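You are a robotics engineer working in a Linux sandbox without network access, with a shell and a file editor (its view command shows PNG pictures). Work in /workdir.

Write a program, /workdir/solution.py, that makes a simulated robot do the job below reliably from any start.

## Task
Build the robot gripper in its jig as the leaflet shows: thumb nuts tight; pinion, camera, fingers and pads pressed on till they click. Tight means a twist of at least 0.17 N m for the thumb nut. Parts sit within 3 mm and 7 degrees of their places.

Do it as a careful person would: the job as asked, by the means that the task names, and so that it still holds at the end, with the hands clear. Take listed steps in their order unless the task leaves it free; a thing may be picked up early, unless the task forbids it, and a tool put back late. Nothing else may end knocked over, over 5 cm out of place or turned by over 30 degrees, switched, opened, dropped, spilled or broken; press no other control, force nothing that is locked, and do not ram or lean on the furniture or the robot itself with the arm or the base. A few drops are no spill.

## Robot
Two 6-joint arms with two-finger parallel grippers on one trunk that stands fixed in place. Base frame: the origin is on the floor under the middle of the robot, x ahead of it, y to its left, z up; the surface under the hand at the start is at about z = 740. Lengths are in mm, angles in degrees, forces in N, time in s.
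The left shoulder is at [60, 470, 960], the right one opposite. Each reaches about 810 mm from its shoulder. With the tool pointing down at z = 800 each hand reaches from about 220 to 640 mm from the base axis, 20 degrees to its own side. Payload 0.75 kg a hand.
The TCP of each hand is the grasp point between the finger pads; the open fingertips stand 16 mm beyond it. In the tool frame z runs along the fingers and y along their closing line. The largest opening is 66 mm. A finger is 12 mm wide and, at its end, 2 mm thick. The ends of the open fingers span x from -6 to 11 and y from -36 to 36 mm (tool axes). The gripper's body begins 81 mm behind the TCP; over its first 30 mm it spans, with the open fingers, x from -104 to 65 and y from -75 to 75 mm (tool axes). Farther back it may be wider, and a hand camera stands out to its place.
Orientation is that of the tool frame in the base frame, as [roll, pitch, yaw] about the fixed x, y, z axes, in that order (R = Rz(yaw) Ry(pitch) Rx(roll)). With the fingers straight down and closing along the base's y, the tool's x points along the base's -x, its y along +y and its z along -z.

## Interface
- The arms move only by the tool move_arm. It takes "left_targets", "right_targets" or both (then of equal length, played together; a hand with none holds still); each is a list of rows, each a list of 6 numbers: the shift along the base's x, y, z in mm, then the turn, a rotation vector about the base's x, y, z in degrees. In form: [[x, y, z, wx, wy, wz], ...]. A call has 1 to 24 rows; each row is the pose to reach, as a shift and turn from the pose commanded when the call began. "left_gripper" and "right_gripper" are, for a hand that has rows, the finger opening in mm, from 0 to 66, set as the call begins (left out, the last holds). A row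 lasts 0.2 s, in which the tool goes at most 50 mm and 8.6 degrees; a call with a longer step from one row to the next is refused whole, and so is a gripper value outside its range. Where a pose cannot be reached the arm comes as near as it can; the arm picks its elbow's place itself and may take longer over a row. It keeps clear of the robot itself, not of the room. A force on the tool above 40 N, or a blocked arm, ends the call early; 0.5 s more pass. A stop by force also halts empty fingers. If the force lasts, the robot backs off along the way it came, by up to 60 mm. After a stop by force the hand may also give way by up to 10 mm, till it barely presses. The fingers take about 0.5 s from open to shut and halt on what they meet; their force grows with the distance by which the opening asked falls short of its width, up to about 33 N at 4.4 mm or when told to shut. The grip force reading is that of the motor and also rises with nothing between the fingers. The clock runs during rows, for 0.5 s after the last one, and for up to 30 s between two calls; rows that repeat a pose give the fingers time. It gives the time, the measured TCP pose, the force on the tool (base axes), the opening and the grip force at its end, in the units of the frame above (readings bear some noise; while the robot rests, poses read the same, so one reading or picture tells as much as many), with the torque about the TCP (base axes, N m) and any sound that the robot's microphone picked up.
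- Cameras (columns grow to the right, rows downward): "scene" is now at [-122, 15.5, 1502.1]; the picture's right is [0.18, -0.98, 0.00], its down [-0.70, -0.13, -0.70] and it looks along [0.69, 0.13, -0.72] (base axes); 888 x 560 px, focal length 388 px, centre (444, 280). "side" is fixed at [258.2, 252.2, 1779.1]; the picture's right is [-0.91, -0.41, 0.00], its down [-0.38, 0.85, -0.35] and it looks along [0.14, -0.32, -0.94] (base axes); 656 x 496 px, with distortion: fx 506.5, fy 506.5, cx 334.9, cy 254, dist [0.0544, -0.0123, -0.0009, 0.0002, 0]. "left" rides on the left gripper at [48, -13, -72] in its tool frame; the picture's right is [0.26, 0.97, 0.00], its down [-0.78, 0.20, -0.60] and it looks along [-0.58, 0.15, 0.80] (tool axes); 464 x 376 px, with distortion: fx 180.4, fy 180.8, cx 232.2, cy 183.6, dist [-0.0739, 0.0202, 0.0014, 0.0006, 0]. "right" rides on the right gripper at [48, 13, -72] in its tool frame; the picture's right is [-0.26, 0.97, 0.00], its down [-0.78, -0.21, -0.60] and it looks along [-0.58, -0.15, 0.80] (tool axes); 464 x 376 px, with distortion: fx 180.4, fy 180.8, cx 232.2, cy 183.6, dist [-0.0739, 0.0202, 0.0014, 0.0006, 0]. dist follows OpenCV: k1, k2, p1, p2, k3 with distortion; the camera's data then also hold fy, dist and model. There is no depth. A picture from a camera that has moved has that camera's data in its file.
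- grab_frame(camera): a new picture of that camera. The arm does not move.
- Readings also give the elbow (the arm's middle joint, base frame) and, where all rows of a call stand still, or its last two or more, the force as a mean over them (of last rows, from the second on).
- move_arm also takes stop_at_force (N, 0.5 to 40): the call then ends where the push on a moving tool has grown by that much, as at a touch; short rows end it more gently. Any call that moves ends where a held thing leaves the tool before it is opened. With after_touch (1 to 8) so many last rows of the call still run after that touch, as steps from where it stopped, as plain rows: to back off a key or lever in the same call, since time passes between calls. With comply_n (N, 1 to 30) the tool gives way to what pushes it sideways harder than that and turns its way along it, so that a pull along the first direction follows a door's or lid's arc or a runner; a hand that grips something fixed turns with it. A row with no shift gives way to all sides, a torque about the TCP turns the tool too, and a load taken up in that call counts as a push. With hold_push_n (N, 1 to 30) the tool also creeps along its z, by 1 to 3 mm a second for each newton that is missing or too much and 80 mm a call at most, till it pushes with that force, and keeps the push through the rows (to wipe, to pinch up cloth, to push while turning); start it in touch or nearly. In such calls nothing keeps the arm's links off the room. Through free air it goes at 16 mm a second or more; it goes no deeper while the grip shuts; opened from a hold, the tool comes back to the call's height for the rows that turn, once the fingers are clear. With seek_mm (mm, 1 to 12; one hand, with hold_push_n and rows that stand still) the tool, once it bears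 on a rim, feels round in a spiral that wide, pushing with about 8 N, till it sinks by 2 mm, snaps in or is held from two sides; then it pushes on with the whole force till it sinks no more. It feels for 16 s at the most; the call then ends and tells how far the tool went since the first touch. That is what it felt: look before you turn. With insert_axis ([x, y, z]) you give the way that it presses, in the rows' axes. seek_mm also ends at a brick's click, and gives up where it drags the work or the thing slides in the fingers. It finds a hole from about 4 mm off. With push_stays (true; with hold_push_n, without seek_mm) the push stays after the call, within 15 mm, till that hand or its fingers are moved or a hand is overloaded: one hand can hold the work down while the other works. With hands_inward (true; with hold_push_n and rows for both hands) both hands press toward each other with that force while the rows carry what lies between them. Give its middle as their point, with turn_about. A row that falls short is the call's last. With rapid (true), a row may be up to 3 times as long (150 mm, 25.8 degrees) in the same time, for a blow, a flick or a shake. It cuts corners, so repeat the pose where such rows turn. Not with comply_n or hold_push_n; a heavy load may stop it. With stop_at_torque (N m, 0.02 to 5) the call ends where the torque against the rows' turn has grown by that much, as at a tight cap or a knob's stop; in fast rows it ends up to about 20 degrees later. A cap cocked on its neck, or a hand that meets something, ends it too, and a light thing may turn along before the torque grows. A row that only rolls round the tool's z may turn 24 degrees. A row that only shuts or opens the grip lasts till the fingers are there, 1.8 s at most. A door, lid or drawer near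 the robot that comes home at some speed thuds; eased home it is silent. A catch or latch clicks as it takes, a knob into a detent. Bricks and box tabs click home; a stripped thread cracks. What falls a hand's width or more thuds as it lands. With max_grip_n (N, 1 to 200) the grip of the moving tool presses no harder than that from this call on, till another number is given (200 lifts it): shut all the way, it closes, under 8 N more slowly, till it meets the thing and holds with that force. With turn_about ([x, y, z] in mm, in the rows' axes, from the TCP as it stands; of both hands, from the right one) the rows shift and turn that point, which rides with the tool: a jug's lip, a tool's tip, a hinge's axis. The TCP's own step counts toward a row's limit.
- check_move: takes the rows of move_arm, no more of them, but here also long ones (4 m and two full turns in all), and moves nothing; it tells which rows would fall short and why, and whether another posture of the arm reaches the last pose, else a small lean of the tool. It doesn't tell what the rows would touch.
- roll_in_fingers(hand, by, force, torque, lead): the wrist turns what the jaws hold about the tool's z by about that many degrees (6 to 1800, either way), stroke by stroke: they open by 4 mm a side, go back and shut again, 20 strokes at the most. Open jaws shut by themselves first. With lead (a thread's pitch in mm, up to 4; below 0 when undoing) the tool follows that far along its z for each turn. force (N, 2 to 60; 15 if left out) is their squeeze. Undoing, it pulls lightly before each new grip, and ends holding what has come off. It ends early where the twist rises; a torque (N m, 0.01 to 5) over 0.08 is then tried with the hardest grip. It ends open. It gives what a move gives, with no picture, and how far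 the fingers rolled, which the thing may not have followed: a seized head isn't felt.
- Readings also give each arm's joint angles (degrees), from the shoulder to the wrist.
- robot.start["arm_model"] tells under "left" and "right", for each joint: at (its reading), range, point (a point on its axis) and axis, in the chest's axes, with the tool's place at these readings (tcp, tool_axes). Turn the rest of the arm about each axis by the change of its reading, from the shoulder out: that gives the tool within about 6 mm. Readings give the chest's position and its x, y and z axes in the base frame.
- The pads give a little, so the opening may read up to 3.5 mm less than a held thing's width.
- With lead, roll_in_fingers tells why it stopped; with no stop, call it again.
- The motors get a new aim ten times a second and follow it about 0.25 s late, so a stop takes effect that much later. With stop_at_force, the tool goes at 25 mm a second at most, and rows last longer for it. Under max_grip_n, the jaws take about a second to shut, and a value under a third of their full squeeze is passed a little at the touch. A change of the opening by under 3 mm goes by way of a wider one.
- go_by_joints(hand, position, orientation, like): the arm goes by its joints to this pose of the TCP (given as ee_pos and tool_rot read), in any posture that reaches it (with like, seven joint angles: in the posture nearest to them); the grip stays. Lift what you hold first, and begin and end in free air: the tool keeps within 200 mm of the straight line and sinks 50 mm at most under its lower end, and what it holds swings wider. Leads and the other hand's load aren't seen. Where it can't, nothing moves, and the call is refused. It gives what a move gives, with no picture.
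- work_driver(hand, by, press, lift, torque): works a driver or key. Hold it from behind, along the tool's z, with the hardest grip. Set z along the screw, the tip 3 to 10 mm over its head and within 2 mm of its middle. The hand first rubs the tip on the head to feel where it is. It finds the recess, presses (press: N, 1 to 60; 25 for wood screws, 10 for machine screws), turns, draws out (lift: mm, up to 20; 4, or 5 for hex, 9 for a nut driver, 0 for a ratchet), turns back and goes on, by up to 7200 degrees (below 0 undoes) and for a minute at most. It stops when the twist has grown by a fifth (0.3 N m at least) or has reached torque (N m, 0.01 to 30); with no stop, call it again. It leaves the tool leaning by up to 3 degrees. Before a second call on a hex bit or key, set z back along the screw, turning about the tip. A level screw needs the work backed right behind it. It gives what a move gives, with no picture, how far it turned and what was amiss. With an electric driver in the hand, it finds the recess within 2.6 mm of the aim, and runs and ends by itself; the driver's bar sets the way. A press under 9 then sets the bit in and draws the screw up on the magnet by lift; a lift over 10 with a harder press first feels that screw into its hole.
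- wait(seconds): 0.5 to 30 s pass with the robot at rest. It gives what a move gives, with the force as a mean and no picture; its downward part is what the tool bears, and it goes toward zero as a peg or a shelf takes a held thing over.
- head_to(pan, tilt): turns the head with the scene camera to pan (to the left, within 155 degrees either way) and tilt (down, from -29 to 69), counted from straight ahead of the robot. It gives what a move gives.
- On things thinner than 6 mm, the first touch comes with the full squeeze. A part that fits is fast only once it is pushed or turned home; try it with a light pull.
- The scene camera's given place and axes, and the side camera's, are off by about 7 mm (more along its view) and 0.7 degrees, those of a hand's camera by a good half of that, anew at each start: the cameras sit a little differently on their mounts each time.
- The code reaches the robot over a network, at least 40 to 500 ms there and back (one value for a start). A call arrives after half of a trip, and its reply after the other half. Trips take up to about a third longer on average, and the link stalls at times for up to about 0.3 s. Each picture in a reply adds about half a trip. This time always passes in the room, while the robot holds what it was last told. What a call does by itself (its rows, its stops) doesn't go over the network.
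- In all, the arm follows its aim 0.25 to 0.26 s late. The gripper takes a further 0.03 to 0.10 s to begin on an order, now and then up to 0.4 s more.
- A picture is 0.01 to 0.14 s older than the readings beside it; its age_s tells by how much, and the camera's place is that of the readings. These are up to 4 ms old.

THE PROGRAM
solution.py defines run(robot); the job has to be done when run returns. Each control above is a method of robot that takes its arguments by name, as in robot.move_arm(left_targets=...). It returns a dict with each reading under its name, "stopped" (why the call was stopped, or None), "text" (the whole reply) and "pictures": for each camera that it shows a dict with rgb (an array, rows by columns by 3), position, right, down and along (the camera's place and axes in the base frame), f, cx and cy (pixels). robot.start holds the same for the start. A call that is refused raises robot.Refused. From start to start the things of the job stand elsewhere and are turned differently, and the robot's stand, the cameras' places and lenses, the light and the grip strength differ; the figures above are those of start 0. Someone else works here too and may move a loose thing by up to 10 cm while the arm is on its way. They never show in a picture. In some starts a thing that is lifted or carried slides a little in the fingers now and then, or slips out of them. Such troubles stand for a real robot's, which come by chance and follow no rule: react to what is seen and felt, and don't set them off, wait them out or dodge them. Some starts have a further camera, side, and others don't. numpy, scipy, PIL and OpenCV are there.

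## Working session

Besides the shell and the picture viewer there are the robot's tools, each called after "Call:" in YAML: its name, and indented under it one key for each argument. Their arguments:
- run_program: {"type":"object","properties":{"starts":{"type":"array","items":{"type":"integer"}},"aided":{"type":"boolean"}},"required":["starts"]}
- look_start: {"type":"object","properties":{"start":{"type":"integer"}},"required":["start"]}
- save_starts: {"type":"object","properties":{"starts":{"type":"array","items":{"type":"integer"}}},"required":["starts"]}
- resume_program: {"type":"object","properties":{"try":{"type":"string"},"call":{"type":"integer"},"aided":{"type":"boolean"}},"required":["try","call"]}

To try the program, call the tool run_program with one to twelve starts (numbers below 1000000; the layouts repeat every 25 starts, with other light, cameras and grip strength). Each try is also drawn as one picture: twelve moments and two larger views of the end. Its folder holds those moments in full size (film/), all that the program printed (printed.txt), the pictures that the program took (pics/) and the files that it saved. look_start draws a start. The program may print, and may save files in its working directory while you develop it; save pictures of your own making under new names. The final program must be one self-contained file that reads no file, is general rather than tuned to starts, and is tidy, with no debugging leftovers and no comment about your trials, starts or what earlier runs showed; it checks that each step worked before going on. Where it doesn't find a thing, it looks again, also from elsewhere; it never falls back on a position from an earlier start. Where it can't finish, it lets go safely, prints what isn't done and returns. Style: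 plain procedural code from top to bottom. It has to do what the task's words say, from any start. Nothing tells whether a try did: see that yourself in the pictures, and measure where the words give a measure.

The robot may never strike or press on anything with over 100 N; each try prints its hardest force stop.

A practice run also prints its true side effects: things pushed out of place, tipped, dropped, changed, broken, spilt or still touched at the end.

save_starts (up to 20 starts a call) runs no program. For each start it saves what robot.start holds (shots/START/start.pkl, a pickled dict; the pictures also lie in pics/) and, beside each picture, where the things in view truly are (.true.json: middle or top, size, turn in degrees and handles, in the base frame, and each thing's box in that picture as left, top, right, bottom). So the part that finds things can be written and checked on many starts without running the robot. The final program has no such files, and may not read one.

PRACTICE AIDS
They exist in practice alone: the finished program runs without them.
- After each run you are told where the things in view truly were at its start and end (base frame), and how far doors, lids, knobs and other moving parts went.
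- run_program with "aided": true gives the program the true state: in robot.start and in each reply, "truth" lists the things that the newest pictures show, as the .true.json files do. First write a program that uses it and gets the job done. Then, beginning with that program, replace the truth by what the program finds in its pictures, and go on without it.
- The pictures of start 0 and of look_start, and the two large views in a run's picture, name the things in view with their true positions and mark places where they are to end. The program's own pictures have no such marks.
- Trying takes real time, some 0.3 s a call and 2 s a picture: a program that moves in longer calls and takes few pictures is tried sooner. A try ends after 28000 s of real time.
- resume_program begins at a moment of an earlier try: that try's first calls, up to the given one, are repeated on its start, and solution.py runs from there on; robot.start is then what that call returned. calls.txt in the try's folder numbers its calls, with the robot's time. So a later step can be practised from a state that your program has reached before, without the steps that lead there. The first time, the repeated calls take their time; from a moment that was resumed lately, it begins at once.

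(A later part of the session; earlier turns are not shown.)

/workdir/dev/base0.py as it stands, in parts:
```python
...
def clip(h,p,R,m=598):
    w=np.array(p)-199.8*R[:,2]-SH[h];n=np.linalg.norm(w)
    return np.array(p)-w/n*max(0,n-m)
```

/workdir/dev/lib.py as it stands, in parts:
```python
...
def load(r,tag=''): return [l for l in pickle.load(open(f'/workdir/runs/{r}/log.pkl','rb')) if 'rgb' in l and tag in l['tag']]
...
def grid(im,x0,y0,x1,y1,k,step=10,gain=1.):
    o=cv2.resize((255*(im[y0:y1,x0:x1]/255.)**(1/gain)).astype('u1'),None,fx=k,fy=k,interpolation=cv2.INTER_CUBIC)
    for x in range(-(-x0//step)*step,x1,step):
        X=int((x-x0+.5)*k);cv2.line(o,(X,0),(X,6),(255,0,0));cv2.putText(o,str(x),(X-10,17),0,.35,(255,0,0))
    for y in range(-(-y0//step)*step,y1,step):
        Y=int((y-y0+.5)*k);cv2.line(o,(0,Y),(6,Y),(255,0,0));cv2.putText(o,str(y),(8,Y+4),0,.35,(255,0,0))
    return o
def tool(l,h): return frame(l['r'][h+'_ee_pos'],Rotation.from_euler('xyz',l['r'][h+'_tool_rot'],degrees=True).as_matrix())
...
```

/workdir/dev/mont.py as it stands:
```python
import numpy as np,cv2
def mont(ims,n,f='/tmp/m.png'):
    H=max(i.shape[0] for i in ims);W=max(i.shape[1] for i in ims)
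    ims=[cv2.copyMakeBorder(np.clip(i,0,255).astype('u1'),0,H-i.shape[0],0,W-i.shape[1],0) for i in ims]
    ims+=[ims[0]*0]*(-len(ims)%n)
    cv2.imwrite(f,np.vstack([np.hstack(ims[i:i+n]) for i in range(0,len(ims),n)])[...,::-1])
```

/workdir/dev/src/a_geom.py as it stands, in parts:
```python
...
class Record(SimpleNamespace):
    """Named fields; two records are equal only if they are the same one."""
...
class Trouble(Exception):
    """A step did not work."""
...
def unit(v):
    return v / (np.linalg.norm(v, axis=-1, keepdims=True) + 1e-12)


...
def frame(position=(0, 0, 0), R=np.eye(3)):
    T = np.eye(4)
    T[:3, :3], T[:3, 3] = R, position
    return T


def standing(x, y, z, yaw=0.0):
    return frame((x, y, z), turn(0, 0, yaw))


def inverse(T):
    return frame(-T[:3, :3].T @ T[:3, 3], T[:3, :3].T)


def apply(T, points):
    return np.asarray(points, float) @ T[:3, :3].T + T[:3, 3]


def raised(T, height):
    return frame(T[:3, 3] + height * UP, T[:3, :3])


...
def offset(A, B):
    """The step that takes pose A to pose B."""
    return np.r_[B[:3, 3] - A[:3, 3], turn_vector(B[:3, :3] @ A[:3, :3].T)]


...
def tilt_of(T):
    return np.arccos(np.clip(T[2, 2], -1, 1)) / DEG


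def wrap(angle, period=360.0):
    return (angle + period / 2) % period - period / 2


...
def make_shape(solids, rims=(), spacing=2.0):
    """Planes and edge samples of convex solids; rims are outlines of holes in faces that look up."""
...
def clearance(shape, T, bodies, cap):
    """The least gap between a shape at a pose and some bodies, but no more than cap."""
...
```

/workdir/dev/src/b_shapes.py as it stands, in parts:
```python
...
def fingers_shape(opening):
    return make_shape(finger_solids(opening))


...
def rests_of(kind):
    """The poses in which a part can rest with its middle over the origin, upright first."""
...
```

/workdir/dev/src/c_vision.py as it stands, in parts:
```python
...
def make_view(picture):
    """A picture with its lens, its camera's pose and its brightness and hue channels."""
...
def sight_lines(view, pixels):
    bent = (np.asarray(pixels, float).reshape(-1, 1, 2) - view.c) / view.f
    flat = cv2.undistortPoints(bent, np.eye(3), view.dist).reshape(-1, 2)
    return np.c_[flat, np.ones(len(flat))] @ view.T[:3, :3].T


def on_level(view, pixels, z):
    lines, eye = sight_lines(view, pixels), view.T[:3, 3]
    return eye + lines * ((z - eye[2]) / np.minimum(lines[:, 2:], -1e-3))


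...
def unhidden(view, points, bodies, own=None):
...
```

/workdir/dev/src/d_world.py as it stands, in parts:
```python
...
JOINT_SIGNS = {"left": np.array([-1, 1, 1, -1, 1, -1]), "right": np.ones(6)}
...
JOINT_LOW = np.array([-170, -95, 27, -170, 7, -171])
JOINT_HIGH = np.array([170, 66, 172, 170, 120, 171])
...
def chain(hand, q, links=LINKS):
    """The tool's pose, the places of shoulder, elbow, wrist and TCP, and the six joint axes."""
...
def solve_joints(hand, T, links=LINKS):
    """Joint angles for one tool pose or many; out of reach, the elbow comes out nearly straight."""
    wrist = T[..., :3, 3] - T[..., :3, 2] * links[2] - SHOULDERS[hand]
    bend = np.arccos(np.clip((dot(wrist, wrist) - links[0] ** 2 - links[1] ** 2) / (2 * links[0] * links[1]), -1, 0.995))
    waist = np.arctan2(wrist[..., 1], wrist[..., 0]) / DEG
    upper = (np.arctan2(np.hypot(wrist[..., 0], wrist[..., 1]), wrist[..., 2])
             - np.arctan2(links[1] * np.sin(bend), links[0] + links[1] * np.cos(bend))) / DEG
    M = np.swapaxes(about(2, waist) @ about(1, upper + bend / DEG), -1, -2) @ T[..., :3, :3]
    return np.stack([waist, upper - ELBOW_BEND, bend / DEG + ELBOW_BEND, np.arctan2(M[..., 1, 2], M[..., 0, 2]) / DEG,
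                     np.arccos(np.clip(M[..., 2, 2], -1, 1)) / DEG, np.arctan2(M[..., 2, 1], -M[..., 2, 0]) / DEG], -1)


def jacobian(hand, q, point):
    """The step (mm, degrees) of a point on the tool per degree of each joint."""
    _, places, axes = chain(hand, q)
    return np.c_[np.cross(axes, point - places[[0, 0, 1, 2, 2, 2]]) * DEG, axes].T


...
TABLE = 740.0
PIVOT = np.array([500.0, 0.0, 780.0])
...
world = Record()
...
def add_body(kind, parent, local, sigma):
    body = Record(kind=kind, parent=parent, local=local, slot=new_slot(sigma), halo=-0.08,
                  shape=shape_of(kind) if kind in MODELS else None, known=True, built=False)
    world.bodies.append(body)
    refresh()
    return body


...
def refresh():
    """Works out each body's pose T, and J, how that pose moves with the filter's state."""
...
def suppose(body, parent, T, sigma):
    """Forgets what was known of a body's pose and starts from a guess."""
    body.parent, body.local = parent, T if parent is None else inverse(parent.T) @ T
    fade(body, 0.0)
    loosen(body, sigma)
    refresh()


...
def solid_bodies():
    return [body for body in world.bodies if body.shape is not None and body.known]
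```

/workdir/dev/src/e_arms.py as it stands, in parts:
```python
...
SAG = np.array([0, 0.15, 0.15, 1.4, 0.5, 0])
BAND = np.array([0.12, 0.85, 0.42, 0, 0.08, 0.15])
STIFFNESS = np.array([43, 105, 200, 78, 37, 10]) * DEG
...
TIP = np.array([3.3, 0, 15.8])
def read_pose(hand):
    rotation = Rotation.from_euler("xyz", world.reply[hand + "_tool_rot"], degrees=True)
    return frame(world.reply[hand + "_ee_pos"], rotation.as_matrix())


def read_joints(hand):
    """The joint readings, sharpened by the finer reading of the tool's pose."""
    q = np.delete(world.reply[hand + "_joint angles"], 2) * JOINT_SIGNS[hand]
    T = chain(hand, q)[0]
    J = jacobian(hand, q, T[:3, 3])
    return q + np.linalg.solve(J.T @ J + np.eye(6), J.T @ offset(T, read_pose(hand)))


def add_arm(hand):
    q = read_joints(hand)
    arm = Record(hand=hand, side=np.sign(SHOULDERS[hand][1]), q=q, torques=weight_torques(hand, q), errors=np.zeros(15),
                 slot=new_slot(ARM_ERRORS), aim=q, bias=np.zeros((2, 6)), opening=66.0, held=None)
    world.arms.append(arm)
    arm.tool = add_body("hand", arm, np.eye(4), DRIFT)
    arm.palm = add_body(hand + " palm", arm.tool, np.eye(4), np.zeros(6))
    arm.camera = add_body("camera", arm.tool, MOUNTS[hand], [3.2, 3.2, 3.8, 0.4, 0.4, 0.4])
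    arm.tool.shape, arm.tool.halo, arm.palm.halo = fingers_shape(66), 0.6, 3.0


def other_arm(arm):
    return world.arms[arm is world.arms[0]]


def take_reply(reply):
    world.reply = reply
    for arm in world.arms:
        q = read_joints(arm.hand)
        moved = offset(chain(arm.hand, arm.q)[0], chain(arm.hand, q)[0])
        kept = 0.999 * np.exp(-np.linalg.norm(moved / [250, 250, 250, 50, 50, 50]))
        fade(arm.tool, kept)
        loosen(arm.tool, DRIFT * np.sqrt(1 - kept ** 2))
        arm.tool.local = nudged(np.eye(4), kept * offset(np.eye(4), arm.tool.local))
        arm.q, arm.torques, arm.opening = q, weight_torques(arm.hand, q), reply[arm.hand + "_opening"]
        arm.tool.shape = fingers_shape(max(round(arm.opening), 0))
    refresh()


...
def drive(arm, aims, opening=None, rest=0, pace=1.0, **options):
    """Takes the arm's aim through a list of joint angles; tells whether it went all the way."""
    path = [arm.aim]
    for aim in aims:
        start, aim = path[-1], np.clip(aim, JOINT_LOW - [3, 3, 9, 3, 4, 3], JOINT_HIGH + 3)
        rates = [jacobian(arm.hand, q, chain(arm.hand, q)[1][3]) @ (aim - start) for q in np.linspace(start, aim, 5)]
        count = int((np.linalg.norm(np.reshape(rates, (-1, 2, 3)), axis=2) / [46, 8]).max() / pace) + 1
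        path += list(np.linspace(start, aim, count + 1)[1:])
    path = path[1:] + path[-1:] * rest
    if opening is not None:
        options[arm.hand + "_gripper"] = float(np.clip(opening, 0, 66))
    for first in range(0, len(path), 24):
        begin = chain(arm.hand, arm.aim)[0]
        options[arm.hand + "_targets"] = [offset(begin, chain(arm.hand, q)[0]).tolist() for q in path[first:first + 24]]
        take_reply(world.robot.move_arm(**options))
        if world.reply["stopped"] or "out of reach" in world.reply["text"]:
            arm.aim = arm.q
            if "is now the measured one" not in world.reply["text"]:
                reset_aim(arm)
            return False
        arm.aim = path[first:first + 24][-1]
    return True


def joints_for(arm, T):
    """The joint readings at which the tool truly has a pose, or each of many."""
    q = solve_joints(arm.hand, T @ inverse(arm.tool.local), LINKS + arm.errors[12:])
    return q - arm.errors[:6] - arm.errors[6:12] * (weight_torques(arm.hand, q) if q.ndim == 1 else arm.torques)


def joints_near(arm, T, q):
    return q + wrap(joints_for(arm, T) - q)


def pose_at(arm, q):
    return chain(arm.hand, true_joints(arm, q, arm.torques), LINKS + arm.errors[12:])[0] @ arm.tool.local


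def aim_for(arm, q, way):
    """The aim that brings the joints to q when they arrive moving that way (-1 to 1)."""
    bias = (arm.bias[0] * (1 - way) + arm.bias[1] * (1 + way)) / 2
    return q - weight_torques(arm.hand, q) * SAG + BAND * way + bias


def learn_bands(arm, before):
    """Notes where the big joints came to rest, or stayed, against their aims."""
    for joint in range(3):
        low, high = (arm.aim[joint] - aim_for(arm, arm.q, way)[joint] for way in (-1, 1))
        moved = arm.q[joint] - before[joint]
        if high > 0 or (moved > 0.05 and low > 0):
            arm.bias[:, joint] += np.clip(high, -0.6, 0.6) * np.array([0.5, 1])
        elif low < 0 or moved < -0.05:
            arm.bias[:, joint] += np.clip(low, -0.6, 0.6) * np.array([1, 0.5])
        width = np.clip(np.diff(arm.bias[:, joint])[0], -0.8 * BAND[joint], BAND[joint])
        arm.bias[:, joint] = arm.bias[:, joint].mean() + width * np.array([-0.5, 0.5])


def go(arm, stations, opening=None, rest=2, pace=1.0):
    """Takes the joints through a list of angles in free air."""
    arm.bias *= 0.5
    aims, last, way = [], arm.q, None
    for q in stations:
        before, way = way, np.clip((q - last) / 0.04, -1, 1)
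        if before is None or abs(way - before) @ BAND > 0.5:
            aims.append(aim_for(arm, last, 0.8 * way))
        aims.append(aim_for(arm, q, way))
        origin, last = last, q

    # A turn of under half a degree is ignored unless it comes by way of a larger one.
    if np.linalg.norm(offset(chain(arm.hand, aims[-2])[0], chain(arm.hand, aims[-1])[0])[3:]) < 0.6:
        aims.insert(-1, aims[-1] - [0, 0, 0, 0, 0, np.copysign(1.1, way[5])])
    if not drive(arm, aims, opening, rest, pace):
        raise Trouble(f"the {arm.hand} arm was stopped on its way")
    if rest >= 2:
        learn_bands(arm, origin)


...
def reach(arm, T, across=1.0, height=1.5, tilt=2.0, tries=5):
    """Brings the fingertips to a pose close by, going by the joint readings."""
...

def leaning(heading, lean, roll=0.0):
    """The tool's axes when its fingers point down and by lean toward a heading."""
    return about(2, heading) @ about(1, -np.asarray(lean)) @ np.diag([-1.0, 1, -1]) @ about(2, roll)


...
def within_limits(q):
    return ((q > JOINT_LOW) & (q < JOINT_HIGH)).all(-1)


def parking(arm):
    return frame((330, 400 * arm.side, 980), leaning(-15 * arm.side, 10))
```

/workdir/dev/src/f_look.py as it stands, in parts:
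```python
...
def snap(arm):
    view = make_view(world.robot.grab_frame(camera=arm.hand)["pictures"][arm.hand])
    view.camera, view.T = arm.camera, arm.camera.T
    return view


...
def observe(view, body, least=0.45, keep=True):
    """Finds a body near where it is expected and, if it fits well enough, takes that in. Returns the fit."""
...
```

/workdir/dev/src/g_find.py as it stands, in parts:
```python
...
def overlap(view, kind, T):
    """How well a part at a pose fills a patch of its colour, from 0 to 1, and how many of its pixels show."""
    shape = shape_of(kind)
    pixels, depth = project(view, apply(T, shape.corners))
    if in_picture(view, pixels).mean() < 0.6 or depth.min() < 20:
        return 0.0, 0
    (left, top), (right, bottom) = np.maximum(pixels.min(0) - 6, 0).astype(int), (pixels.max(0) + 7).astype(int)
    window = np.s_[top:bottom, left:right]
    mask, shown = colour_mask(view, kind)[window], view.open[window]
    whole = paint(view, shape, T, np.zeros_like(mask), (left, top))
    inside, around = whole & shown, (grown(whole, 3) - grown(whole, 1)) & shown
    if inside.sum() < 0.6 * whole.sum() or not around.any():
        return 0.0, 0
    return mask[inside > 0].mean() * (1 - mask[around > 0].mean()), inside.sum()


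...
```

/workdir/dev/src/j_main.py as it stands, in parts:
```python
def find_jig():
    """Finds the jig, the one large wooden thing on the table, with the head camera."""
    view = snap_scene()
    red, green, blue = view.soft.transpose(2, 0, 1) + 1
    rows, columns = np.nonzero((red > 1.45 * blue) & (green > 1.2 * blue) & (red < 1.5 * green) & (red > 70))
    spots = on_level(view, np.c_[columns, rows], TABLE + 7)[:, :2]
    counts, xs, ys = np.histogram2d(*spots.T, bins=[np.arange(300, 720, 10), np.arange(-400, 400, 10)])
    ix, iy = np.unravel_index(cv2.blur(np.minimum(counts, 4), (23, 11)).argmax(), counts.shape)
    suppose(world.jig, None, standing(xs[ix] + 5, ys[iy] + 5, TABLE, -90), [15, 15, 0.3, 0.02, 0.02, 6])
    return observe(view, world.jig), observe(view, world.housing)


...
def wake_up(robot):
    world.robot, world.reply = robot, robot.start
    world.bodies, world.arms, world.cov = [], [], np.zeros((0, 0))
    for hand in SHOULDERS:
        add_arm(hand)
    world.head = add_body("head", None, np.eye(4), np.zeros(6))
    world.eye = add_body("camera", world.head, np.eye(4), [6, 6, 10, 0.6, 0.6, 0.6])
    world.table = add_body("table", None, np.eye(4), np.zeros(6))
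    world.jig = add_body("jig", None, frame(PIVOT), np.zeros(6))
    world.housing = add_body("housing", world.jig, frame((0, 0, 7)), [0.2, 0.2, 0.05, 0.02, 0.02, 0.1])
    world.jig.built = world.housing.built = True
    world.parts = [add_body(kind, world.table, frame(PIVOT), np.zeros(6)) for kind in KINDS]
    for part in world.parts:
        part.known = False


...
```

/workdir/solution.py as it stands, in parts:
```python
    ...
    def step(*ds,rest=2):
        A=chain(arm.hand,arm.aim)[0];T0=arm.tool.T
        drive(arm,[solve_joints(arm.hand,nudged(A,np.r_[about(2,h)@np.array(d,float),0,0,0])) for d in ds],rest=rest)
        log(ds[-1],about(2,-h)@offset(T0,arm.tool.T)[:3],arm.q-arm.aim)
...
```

```bash
cd /workdir
python - <<'EOF'
import re
f='/workdir/dev/src/e_arms.py';s=open(f).read()
s=s.replace("BAND = np.array([0.12, 0.85, 0.42, 0, 0.08, 0.15])","BAND = np.array([0.17, 0.85, 0.42, 0.05, 0.12, 0.15])")
a=s.index("def read_joints(hand):");b=s.index("def add_arm(hand):")
s=s[:a]+'''def sharpened(hand, q, T):
    """Joint angles near q that agree with the finer reading of the tool's pose."""
    rough = chain(hand, q)[0]
    J = jacobian(hand, q, rough[:3, 3])
    return q + np.linalg.solve(J.T @ J + np.eye(6), J.T @ offset(rough, T))


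def read_joints(hand):
    return sharpened(hand, np.delete(world.reply[hand + "_joint angles"], 2) * JOINT_SIGNS[hand], read_pose(hand))


'''+s[b:]
s=s.replace('''opening=66.0, held=None)
''','''opening=66.0, held=None,
                 mount=inverse(read_pose(hand)) @ make_view(world.reply["pictures"][hand]).T)
''')
s=s.replace('''        count = int((np.linalg.norm(np.reshape(rates, (-1, 2, 3)), axis=2) / [46, 8]).max() / pace) + 1
''','''        rows = max((np.linalg.norm(np.reshape(rates, (-1, 2, 3)), axis=2) / [46, 8]).max(), abs(aim - start).max() / 14)
        count = int(rows / pace) + 1
''')
s=s.replace('''    world.reply = reply
    for arm''','''    world.reply = reply
    world.heard += reply["text"]
    for arm''')
a=s.index("def go(arm, stations");b=s.index("def leaning(")
s=s[:a]+'''def aim_at(arm, T, near):
    return near + wrap(solve_joints(arm.hand, T) - near)


def aims_through(arm, stations):
    """The aims that take the joints through a list of angles in free air."""
    aims, last, way = [], arm.q, None
    for q in stations:
        before, way = way, np.clip((q - last) / 0.04, -1, 1)
        if before is None or abs(way - before) @ BAND > 0.5:
            aims.append(aim_for(arm, last, 0.8 * way))
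        aims.append(aim_for(arm, q, way))
        last = q

    # A turn of under half a degree is ignored unless it comes by way of a larger one.
    before, after = (chain(arm.hand, aim)[0] for aim in aims[-2:])
    if np.linalg.norm(offset(before, after)[3:]) < 0.6:
        turned = aim_at(arm, frame(before[:3, 3], after[:3, :3]), aims[-1])
        aims[-2:-1] = [turned - [0, 0, 0, 0, 0, np.copysign(1.1, way[5])], turned]
    return aims


def go(arm, stations, opening=None, rest=2, pace=1.0):
    arm.bias *= np.exp(-abs(stations[-1] - arm.q).max() / 20)
    origin = [arm.q, *stations][-2]
    if not drive(arm, aims_through(arm, stations), opening, rest, pace):
        raise Trouble(f"the {arm.hand} arm was stopped on its way")
    if rest >= 2:
        learn_bands(arm, origin)


def glide(arm, poses, opening=None, rest=2, pace=0.3):
    """Takes the tool through poses close by."""
    go(arm, [joints_near(arm, T, arm.q) for T in poses], opening, rest, pace)


def sink(arm, step, further=0.0):
    """Goes on down by a step, mending small errors on the way. The aim does not turn, as every turn adds scatter."""
    T, places, axes = chain(arm.hand, arm.q)
    outward = np.cross(axes[1], UP)
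    slack = (arm.q[0] - arm.aim[0] + BAND[0] * np.clip(step @ axes[1] / 0.3, -1, 1)) * DEG
    sideways = step @ axes[1] + slack * (apply(T, TIP) - places[0]) @ outward
    limit = abs(step[2]) / 5
    shift = sideways * axes[1] + np.clip(step @ outward, -limit, limit) * outward
    shifts = [shift / 2 + max(step[2] / 2, step[2] + 1.5) * UP, shift + step[2] * UP]
    shifts += [shift + (step[2] - further) * UP] * bool(further)
    T = chain(arm.hand, arm.aim)[0]
    if not drive(arm, [aim_at(arm, frame(T[:3, 3] + shift, T[:3, :3]), arm.aim) for shift in shifts], rest=2, pace=0.06):
        raise Trouble(f"the {arm.hand} arm was stopped in a small step")


def push_offset(arm, point, force):
    """The offset of the aims at which a point on the tool bears down with a force."""
    return jacobian(arm.hand, arm.q, point)[2] * -force / 1000 / DEG / STIFFNESS


def relax(arm):
    """Takes all push out of the aims, so that the arm stays where it is."""
    drive(arm, [aim_for(arm, arm.q, 0)], pace=0.6)


def grip(arm, opening, squeeze=200.0):
    drive(arm, [arm.aim], opening, rest=3, max_grip_n=squeeze)


'''+s[b:]
s=s.replace("np.clip(high, -0.6, 0.6) * np.array([0.5, 1])","np.clip(high, -0.6, 0.6) * np.array([0.4, 0.7])").replace("np.clip(low, -0.6, 0.6) * np.array([1, 0.5])","np.clip(low, -0.6, 0.6) * np.array([0.7, 0.4])")
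s=s.replace("    for joint in range(3):\n        low, high","    for joint in (1, 2):\n        low, high")
open(f,'w').write(s)

f='/workdir/dev/src/d_world.py';s=open(f).read()
s=s.replace("-1, 0.995))","-1, 0.978))")
open(f,'w').write(s)

f='/workdir/dev/src/f_look.py';s=open(f).read()
s=s.replace('''    view.camera, view.T = arm.camera, arm.camera.T
''','''    arm.q = sharpened(arm.hand, arm.q, view.T @ inverse(arm.mount))
    refresh()
    view.camera, view.T = arm.camera, arm.camera.T
''')
open(f,'w').write(s)
f='/workdir/dev/src/g_find.py';s=open(f).read()
s=s.replace("mask[around > 0].mean()), inside.sum()","mask[around > 0].mean()), int(inside.sum())")
open(f,'w').write(s)
EOF
cat > dev/src/h_plan.py <<'EOF'
# ---------------------------------------------------------------- room for the hands

def obstacles(arm, *spared):
    """All that this arm's hand must keep clear of, but the table."""
    spared = (arm.tool, arm.palm, arm.held, *spared)
    return [body for body in solid_bodies() if body not in spared] + [world.leaflet]


def bottom_of(shape, T):
    return (shape.corners @ T[2, :3]).min() + T[2, 3]


def top_of(shape, T):
    return (shape.corners @ T[2, :3]).max() + T[2, 3]


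def hand_room(arm, T, opening, bodies, cap):
    """The gap around a hand at a pose; its palm counts as a little larger than it is."""
    palm = min(clearance(arm.palm.shape, T, bodies, cap + 5), bottom_of(arm.palm.shape, T) - TABLE) - 5
    return min(palm, clearance(fingers_shape(round(opening)), T, bodies, cap))


def way_is_clear(arm, start, end, opening, margin=14.0):
    bodies = obstacles(arm)
    for q in np.linspace(start, end, int((abs(end - start) / [2.5, 2.5, 3, 7, 7, 14]).max()) + 2):
        T = pose_at(arm, q)
        loads = [(fingers_shape(round(max(width, 0))), T) for width in (arm.opening, opening)] + [(arm.palm.shape, T)]
        loads += [(arm.held.shape, T @ arm.held.local)] if arm.held else []
        if any(min(bottom_of(*load) - TABLE, clearance(*load, bodies, margin)) < margin for load in loads):
            return False
    return True


def travel(arm, T, opening=None, rest=2):
    """Takes the tool to a pose: up, over by the lowest way that is clear, and down."""
    ends = arm.tool.T, T
    for level in np.arange(min(end[2, 3] for end in ends), TABLE + 340, 25):
        start, end = (joints_near(arm, raised(pose, max(level - pose[2, 3], 0)), q).clip(JOINT_LOW - [0, 0, 5, 0, 0, 0], JOINT_HIGH)
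                      for pose, q in zip(ends, (arm.q, joints_for(arm, T))))
        if way_is_clear(arm, start, end, arm.opening if opening is None else opening):
            if level > ends[0][2, 3] + 3:
                go(arm, [start], rest=0, pace=0.6)
            return go(arm, [end] + [joints_for(arm, T)] * int(level > T[2, 3]), opening, rest, 0.8)
    raise Trouble(f"the {arm.hand} arm has no clear way")


def park(arm):
    if np.linalg.norm(offset(arm.tool.T, parking(arm))[:3]) > 40:
        travel(arm, parking(arm), rest=0)


def strain(arm, poses):
    """How ill each of many tool poses suits an arm; infinite for those out of its reach."""
    q = joints_for(arm, poses)
    beyond = [(q[..., 1] - 57) / 6, (50 - q[..., 2]) / 14, (30 - q[..., 4]) / 12, (q[..., 4] - 105) / 12,
              (abs(q[..., 3]) - 145) / 20, (abs(q[..., 5]) - 145) / 20, np.arccos(np.clip(-poses[..., 2, 2], -1, 1)) / DEG / 40]
    return np.where(within_limits(q), np.square(np.maximum(beyond, 0)).sum(0), np.inf)


def frames(positions, rotations):
    poses = np.tile(np.eye(4), (len(positions), 1, 1))
    poses[:, :3, :3], poses[:, :3, 3] = rotations, positions
    return poses


def viewpoint(arm, points, spared, other_eye=None, shunned=(), elevation=35):
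    """A tool pose from which the hand's camera sees some points well, and from another side than other_eye."""
    middle = points.mean(0)
    heading, lean, roll, away = np.array(list(itertools.product(
        range(0, 360, 15), (0, 15, 30, 42, 54, 66), (0, 45, -45, 90, -90, 180), (50, 75, 105, 140)))).T
    R = leaning(heading, lean, roll)
    poses = frames(middle - R[:, :, 0] * 12 - R[:, :, 2] * away[:, None], R)
    eyes = (poses @ arm.camera.local)[:, :3, 3]
    sight = unit(eyes - middle)
    cost = 0.1 * strain(arm, poses) + away / 50 + ((np.arcsin(sight[:, 2]) / DEG - elevation) / 20) ** 2
    if other_eye is not None:
        cost += 3 * (sight @ unit(other_eye - middle)) ** 2
    screens, best = obstacles(arm, *spared)[:-1] + list(shunned), (np.inf, None)
    for k in np.argsort(cost):
        if cost[k] >= best[0]:
            break
        total = cost[k] + 4 * (1 - unhidden(Record(T=frame(eyes[k])), points, screens).mean())
        if total < best[0] and bottom_of(fingers_shape(66), poses[k]) > TABLE + 22:
            if all(hand_room(arm, raised(poses[k], up), 66, obstacles(arm) + list(shunned), 18) >= 18 for up in (-4, 30, 70)):
                best = total, poses[k]
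    return best[1]


# ---------------------------------------------------------------- choosing grips
#
# A hand can only reach the jig with its fingers leaning. Where no one grip suits both the place
# of a part and its seat, the part is set down on the table and gripped anew, by either hand.

# Where the fingertips take a part: x, z, the heading along which the jaws lie, and its width there.
SITES = {"battery": [(0, 27, 90, 18), (0, 27, 0, 32)], "controller": [(0, 27, 90, 14), (0, 27, 0, 38)],
         "servo": [(0, 27, 0, 20), (0, 27, 90, 40)], "deck": [(0, 2.5, 0, 58)], "cover": [(0, 1.2, 0, 58)],
         "pinion": [(0, 3, 0, 17)], "roller": [(0, 3.5, 0, 12)], "spacer": [(0, 4, 0, 16)], "camera": [(0, 4, 0, 24)],
         "nut": [(0, 13, 0, 24)], "rack": [(0, 18, 0, 10), (0, 18, 90, 10)], "pad": [(0, 10, 0, 24), (0, 10, 90, 16)],
         "finger": [(0, 6, 0, 22), (0, 6, 90, 22), (-1, 22, 0, 21)]}


@functools.cache
def grips_of(kind, upright):
    """Tool poses in a part's own frame, and the width that each spans."""
    most = 56 if upright else 176
    poses, widths = [], []
    for (x, z, heading, width), lean, roll in itertools.product(
            SITES[kind.split()[-1]], range(0 if kind in SYMMETRY else -most, most + 1, 4 if upright else 8), (0, 180)):
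        R = leaning(heading, lean, roll)
        deeper = np.interp(abs(lean), [56, 80, 100, 124], [0, 2.5, 2.5, 0])
        poses.append(frame(np.array([x, 0, z + 4.9 * abs(R[2, 0])]) - R @ (TIP - deeper * UP), R))
        widths.append(width)
    return np.array(poses), widths


def stances(kind, T):
    """The poses that are the same as T for this part."""
    period = SYMMETRY.get(kind, 360)
    if period == 0 and abs(T[2, 2]) < 0.9:
        T, period = T @ standing(0, 0, 0, np.arctan2(T[2, 1], T[2, 0]) / DEG), 180
    return [T @ standing(0, 0, 0, yaw) for yaw in range(0, 360, period or 10)]


def free_spots(part):
    """Places on the table with room around them."""
    taken = np.vstack([apply(body.T, body.shape.probes[::3])[:, :2] for body in [world.jig, *world.parts]
                       if body.known and body is not part])
    spots = np.mgrid[300:580:20, -400:401:20].reshape(2, -1).T
    room = np.array([np.linalg.norm(taken - spot, axis=1).min() for spot in spots])
    chosen = []
    for k in np.argsort(abs(spots[:, 0] - 420) / 20 - room.clip(0, 75)):
        if room[k] > 35 and all(np.linalg.norm(spots[k] - spot) > 70 for spot in chosen):
            chosen.append(spots[k])
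    return chosen


def opening_at(arm, part, T, width):
    """The widest useful opening with which the hand can come down on a part, and the room that is left then."""
    for spare in (12, 8, 5):
        room = min(hand_room(arm, raised(T, up), min(width + spare, 66), obstacles(arm, part), 8) for up in (0, 15, 35))
        if room > 3:
            break
    return min(width + spare, 66), room - (12 - spare) / 4


def shortfall(arm, part, T, width):
    """How far above a part's seat the hand has to let go of it."""
    bodies = obstacles(arm, part, other_arm(arm).tool, other_arm(arm).palm)
    for short in np.arange(0, part.seat.drop + 0.1, 1.5):
        if all(hand_room(arm, raised(T, short + up), min(width + 4, 66), bodies, 2) > 1 for up in (0, 10, 25)):
            return short
    return np.inf


def crowding(arm, part, pose, T, width, group):
    """What it costs that things are in the way of a grip at a part's place (group 0), its seat (1) or on the table."""
    if group == 1:
        return 0.2 * shortfall(arm, part, T, width)
    if group > 1 and clearance(part.shape, pose, obstacles(arm, part), 12) < 12:
        return np.inf
    room = opening_at(arm, part, T, width)[1]
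    return (8 - room) ** 2 / 12 if room > -1 and bottom_of(fingers_shape(width), T) > TABLE + 0.3 else np.inf


def cheapest_route(cost, groups):
    """The hops (arm, pose taken at, grip, pose left at) that lead from group 0 to group 1."""
    firsts = np.flatnonzero(np.diff(groups, prepend=-1))
    left = np.where(groups == 1, 0, np.inf).astype(np.float32)
    for _ in range(5):
        leaving = cost + left[:, None]
        taking = cost + leaving.min(1, keepdims=True) + 3
        before, left = left, np.minimum(left, np.minimum.reduceat(taking.min((0, 2)), firsts)[groups])
        if left[0] == before[0] < np.inf:
            break
    route, group = [], 0
    while group != 1 and left[0] < np.inf:
        members = np.flatnonzero(groups == group)
        arm, member, hold = np.unravel_index(taking[:, members].argmin(), taking[:, members].shape)
        route.append((arm, members[member], hold, leaving[arm, :, hold].argmin()))
        group = groups[route[-1][3]]
    return route


def plan_hop(part):
    """The first hop of the best way to bring a part to its seat."""
    upright = tilt_of(part.T) < 20
    holds, widths = grips_of(part.kind, upright)
    places = [part.T, seat_pose(part)]
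    for spot, rest in itertools.product(free_spots(part)[:24 if upright else 10], rests_of(part.kind)[:1 if upright else None]):
        period = max(SYMMETRY.get(part.kind, 360), 1) if abs(rest[2, 2]) > 0.99 else 360
        places += [standing(*spot, TABLE, yaw) @ rest for yaw in range(0, period, 15 if upright else 30)]
    groups, poses = map(np.array, zip(*[(k, T) for k, place in enumerate(places) for T in stances(part.kind, place)]))
    cost = np.full((2, len(poses), len(holds)), np.inf, np.float32)
    for k, (group, pose) in enumerate(zip(groups, poses)):
        tools = pose @ holds
        level = (abs(tools[:, 2, 1]) < (0.1 if group else 0.35)) & (tools[:, 2, 2] < (-0.54 if group == 1 else -0.65))
        for side, arm in enumerate(world.arms):
            cost[side, k, level] = strain(arm, tools[level]) + np.linalg.norm(pose[:3, 3] - part.T[:3, 3]) / 400
            if group == 1:
                cost[side, k, level] += 1.5 * strain(arm, raised(pose, part.seat.mouth + 15) @ holds[level])
    checked = set()
    while route := cheapest_route(cost, groups):
        entries = {(side, k, hold) for side, start, hold, end in route for k in (start, end)} - checked
        if not entries:
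            side, start, hold, end = route[0]
            return Record(arm=world.arms[side], stance=inverse(part.T) @ poses[start], hold=holds[hold], width=widths[hold],
                          goal=poses[end], last=groups[end] == 1, hops=len(route), cost=[cost[s, k, h] for s, a, h, b in route for k in (a, b)])
        for side, k, hold in entries:
            cost[side, k, hold] += crowding(world.arms[side], part, poses[k], poses[k] @ holds[hold], widths[hold], groups[k])
        checked |= entries
    raise Trouble(f"no grip brings the {part.kind} to its place")


# ---------------------------------------------------------------- the leaflet's steps
#
# Each part in its order: the part that guides it; its x, y, z and turn on that one; how high above
# this seat it meets its guide; how far it may slide down by itself; and how it is made fast.

STEPS = [("battery", "housing", (-50, 0, 3, 0), 33, 12, None),
         ("controller", "housing", (34, 0, 3, 0), 33, 12, None),
         ("servo", "housing", (-10, 0, 3, 0), 33, 12, None),
         ("deck", "housing", (0, 0, 36, 0), 43.6, 3, None),
         ("pinion", "servo", (10, 0, 44.7, 0), 10.2, 0, "click"),
         ("blue rack", "deck", (-38, 0, 11.5, 180), 11, 0, None),
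         ("orange rack", "deck", (38, 0, 11.5, 0), 11, 0, None),
         ("spacer", "housing", (-72, 0, 47.5, 0), 32.1, 6, None),
         ("spacer", "housing", (72, 0, 47.5, 0), 32.1, 6, None),
         ("roller", "deck", (0, 23.45, 11.5, 0), 10.5, 6, None),
         ("roller", "deck", (0, -23.45, 11.5, 0), 10.5, 6, None),
         ("cover", "housing", (0, 0, 60.5, 0), 19.3, 0, None),
         ("palm camera", "cover", (0, 0, 7, 0), 7.9, 0, "click"),
         ("thumb nut", "housing", (-72, 0, 67.8, 0), 11.8, 0, "screw"),
         ("thumb nut", "housing", (72, 0, 67.8, 0), 11.8, 0, "screw"),
         ("blue finger", "blue rack", (0, 0, 21, 0), 11.5, 0, "click"),
         ("orange finger", "orange rack", (0, 0, 21, 0), 11.5, 0, "click"),
         ("blue pad", "blue finger", (-4.7, 0, 40, 0), 19.2, 0, "click"),
         ("orange pad", "orange finger", (-4.7, 0, 40, 0), 19.2, 0, "click")]


def seat_pose(part):
    return part.seat.base.T @ part.seat.local


EOF
python - <<'EOF'
f='/workdir/dev/src/j_main.py';s=open(f).read()
a=s.index("    world.parts = [add_body(kind")
s=s[:a]+'''    world.leaflet = Record(shape=make_shape([box("paper", 160, 500, -330, 330, 0, 320)], spacing=100), T=frame(PIVOT))
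    world.parts = []
    for kind, base, place, mouth, drop, fixing in STEPS:
        part = add_body(kind, world.table, frame(PIVOT), np.zeros(6))
        base = next(body for body in world.bodies if body.kind == base)
        part.known, part.seat = False, Record(base=base, local=standing(*place), mouth=mouth, drop=drop, fixing=fixing)
        world.parts.append(part)
'''
s=s.replace("world.robot, world.reply = robot, robot.start","world.robot, world.reply, world.heard = robot, robot.start, \"\"")
s=s.replace("    return observe(view, world.jig), observe(view, world.housing)","    fits = observe(view, world.jig), observe(view, world.housing)\n    world.leaflet.T = frame(world.jig.T[:3, 3])\n    return fits")
open(f,'w').write(s)
EOF
cat > dev/t_plan.py <<'EOF'
import sys,time;sys.path.insert(0,'/workdir/dev')
from lib import *
def setup(s):
    wake_up(Record(start=pickle.load(open(f'/workdir/shots/{s%25}/start.pkl','rb'))))
    J,P=pickle.load(open(f'/workdir/dev/world{s}.pkl','rb'));suppose(world.jig,None,J,np.zeros(6));world.leaflet.T=frame(J[:3,3])
    for p,(k,T,kn) in zip(world.parts,P):p.local=T;p.known=kn
    for a in world.arms:a.q=joints_for(a,parking(a))
    refresh()
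def desc(arm,T):
    z=T[:3,2];return f"h{np.arctan2(z[1],z[0])/DEG:.0f} l{np.arccos(-z[2])/DEG:.0f} q{joints_for(arm,T)[1:].round().astype(int).tolist()}"
if __name__=='__main__':
  for s in map(int,sys.argv[1:]):
    setup(s);print('start',s,world.jig.T[:3,3])
    for p in world.parts:
        for k in range(4*p.known):
            t=time.time()
            try:h=plan_hop(p)
            except Trouble as e:print(e);break
            print(p.kind,h.arm.hand[0],'w',h.width,desc(h.arm,p.T@h.stance@h.hold),'->','SEAT' if h.last else h.goal[:2,3],desc(h.arm,h.goal@h.hold),np.round(h.cost,1),f'{time.time()-t:.0f}s')
            if h.last:break
            p.local=h.goal;refresh()
        p.local=seat_pose(p);p.known=p.built=True;refresh()
EOF
python dev/t_plan.py 2
```

```text
start 2 [548.75 -67.17 740.03]
battery l w 18 h-53 l0 q[20, 122, 0, 37, 130] -> [300. 160.] h0 l0 q[27, 110, 0, 43, 82] [0.  0.3 1.3 5.7] 0s
battery r w 18 h45 l40 q[57, 61, -38, 32, -122] -> SEAT h-0 l40 q[61, 50, -42, 50, -105] [1.  5.6] 0s
controller l w 14 h-12 l0 q[30, 104, 0, 46, 138] -> [340.  80.] h0 l0 q[39, 86, 0, 55, 95] [0.  0.4 0.5 2.8] 1s
controller r w 14 h30 l16 q[57, 53, -11, 58, -139] -> SEAT h-0 l16 q[55, 54, -12, 59, -133] [0.2 2.6] 0s
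servo l w 20 h89 l0 q[38, 89, 0, 54, 63] -> [360.  80.] h0 l0 q[41, 82, 0, 57, -52] [0.  0.2 0.6 3.2] 1s
servo r w 40 h90 l24 q[53, 61, 18, 46, 136] -> SEAT h-0 l24 q[59, 48, -21, 57, -125] [0.4 3.2] 0s
deck l w 58 h-43 l0 q[54, 61, 0, 64, -126] -> [420.  80.] h0 l0 q[50, 70, 0, 60, -122] [0.  0.3 1.  1.9] 0s
deck r w 58 h75 l28 q[59, 56, 16, 39, 148] -> SEAT h90 l28 q[58, 49, 27, 60, 110] [0.7 1.9] 0s
pinion l w 17 h145 l0 q[49, 71, 0, 60, -18] -> [320. 100.] h0 l0 q[38, 94, 0, 48, -55] [0.  0.8 1.  1.6] 0s
pinion r w 17 h60 l20 q[57, 58, -3, 45, 8] -> SEAT h60 l20 q[55, 51, 9, 56, -26] [0.2 1.3] 0s
blue rack r w 10 h159 l32 q[44, 86, 13, 80, 20] -> SEAT h-0 l32 q[58, 46, -29, 58, -118] [0.6 2.9] 0s
orange rack r w 10 h119 l16 q[23, 123, 28, 37, 72] -> SEAT h90 l16 q[55, 47, 14, 70, 118] [0.2 1.4] 0s
spacer r w 16 h110 l32 q[46, 85, 30, 68, 47] -> SEAT h20 l32 q[59, 46, -21, 48, -140] [0.6 3.2] 0s
spacer r w 16 h49 l8 q[56, 57, 5, 60, 141] -> SEAT h70 l8 q[53, 53, 5, 68, 141] [0.  0.6] 0s
no grip brings the roller to its place
roller r w 12 h150 l16 q[48, 76, 17, 64, 60] -> SEAT h-0 l16 q[55, 50, -13, 64, -130] [0.2 0.8] 1s
no grip brings the cover to its place
palm camera r w 24 h60 l20 q[55, 61, 17, 49, -49] -> SEAT h50 l20 q[52, 52, 5, 56, -13] [0.2 1.1] 0s
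thumb nut r w 24 h89 l32 q[47, 80, 40, 53, -103] -> SEAT h40 l32 q[55, 49, -4, 45, 8] [0.6 2.4] 1s
blue finger r w 22 h-28 l8 q[57, 56, -5, 61, -142] -> [ 480. -320.] h90 l8 q[35, 99, 11, 44, 98] [0.  0.5 1.1 3. ] 1s
blue finger r w 22 h-90 l32 q[48, 80, -28, 72, -44] -> SEAT h-0 l32 q[57, 45, -28, 59, -119] [0.6 2.8] 0s
orange finger r w 22 h-4 l16 q[40, 91, -7, 34, 21] -> SEAT h-0 l16 q[52, 51, -11, 65, 44] [0.2 1.2] 1s
blue pad r w 16 h-24 l36 q[50, 77, -48, 39, -93] -> SEAT h-0 l36 q[52, 50, -32, 58, -117] [0.8 2.8] 0s
orange pad r w 16 h-7 l20 q[39, 94, -17, 30, -140] -> SEAT h-0 l20 q[47, 54, -15, 65, -133] [0.3 1.3] 0s
```

```bash
cd /workdir && python -c "
import sys;sys.path.insert(0,'dev')
from lib import *
S=pickle.load(open('shots/0/start.pkl','rb'))
mont([grid(S['pictures']['scene']['rgb'],470,125,670,285,3,20),grid(S['pictures']['side']['rgb'],300,40,540,200,3,20)],2)
"
```

```text
(no output)
```

View /tmp/m.png

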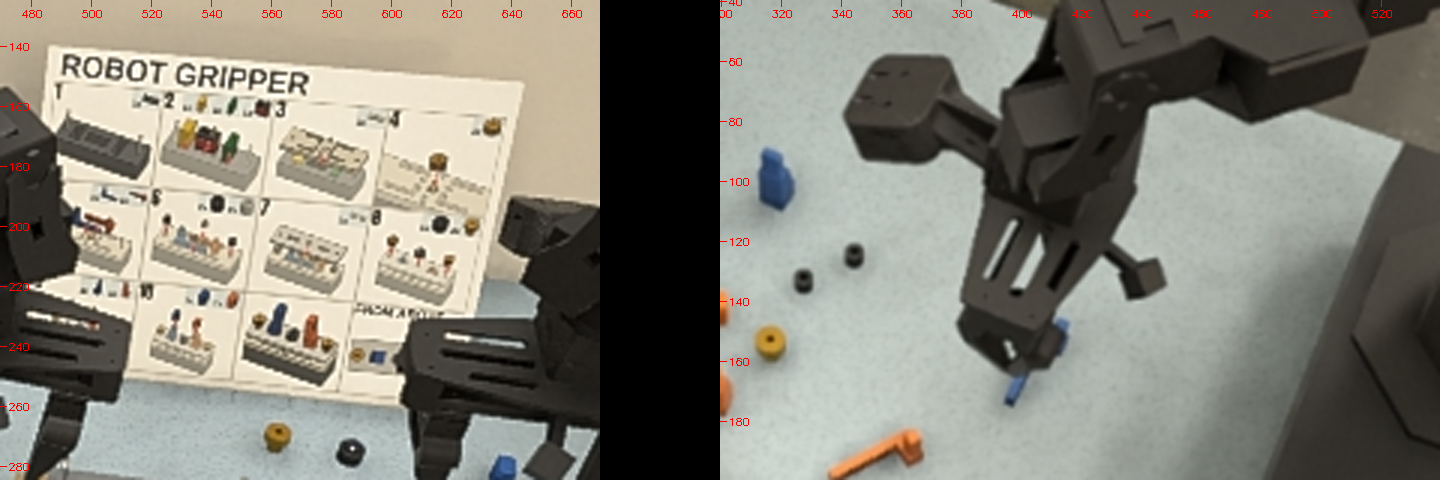

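```bash
cd /workdir && python -c "
import sys;sys.path.insert(0,'dev')
from lib import *
from scipy.optimize import least_squares
S=pickle.load(open('shots/0/start.pkl','rb'));v=make_view(S['pictures']['scene'])
B=on_level(v,[(513,250),(602,259.5)],741);print(B)
e=v.T[:3,3];d=unit(B[1]-B[0]);n0=np.cross(UP,d)
for lean in (10,20,25,30,35,40,50):
    up=UP*np.cos(lean*DEG)+n0*np.sin(lean*DEG);n=np.cross(d,up);L=sight_lines(v,[(485.5,139.5),(644,152),(628,229)]);P=e+L*((B[0]-e)@n/(L@n))[:,None]
    print(lean,((P-B[0])@d).round(),((P-B[0])@up).round(),P[:2].round().tolist())
for s in range(25):
    S=pickle.load(open(f'shots/{s}/start.pkl','rb'));print(s,[(t['name'][:8],t['centre'][:2]) for t in S.get('truth',[]) if 'leaf' in t['name']],end=' ')
"
```

```text
[[ 763.7   -31.21  741.  ]
 [ 768.4  -285.98  741.  ]]
10 [-110.  272.  296.] [312. 311. 104.] [[816.0, 80.0, 1048.0], [823.0, -302.0, 1047.0]]
20 [-112.  290.  302.] [302. 300.  97.] [[865.0, 83.0, 1024.0], [872.0, -319.0, 1023.0]]
25 [-114.  298.  305.] [300. 299.  95.] [[888.0, 85.0, 1013.0], [895.0, -327.0, 1012.0]]
30 [-115.  307.  308.] [301. 300.  94.] [[912.0, 86.0, 1002.0], [919.0, -335.0, 1000.0]]
35 [-116.  315.  310.] [304. 303.  93.] [[936.0, 88.0, 990.0], [943.0, -343.0, 989.0]]
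40 [-117.  324.  313.] [310. 308.  94.] [[960.0, 90.0, 978.0], [968.0, -351.0, 977.0]]
50 [-120.  343.  318.] [329. 327.  96.] [[1013.0, 93.0, 952.0], [1021.0, -369.0, 951.0]]
0 [] 1 [] 2 [] 3 [] 4 [] 5 [] 6 [] 7 [] 8 [] 9 [] 10 [] 11 [] 12 [] 13 [] 14 [] 15 [] 16 [] 17 [] 18 [] 19 [] 20 [] 21 [] 22 [] 23 [] 24 [] 
```

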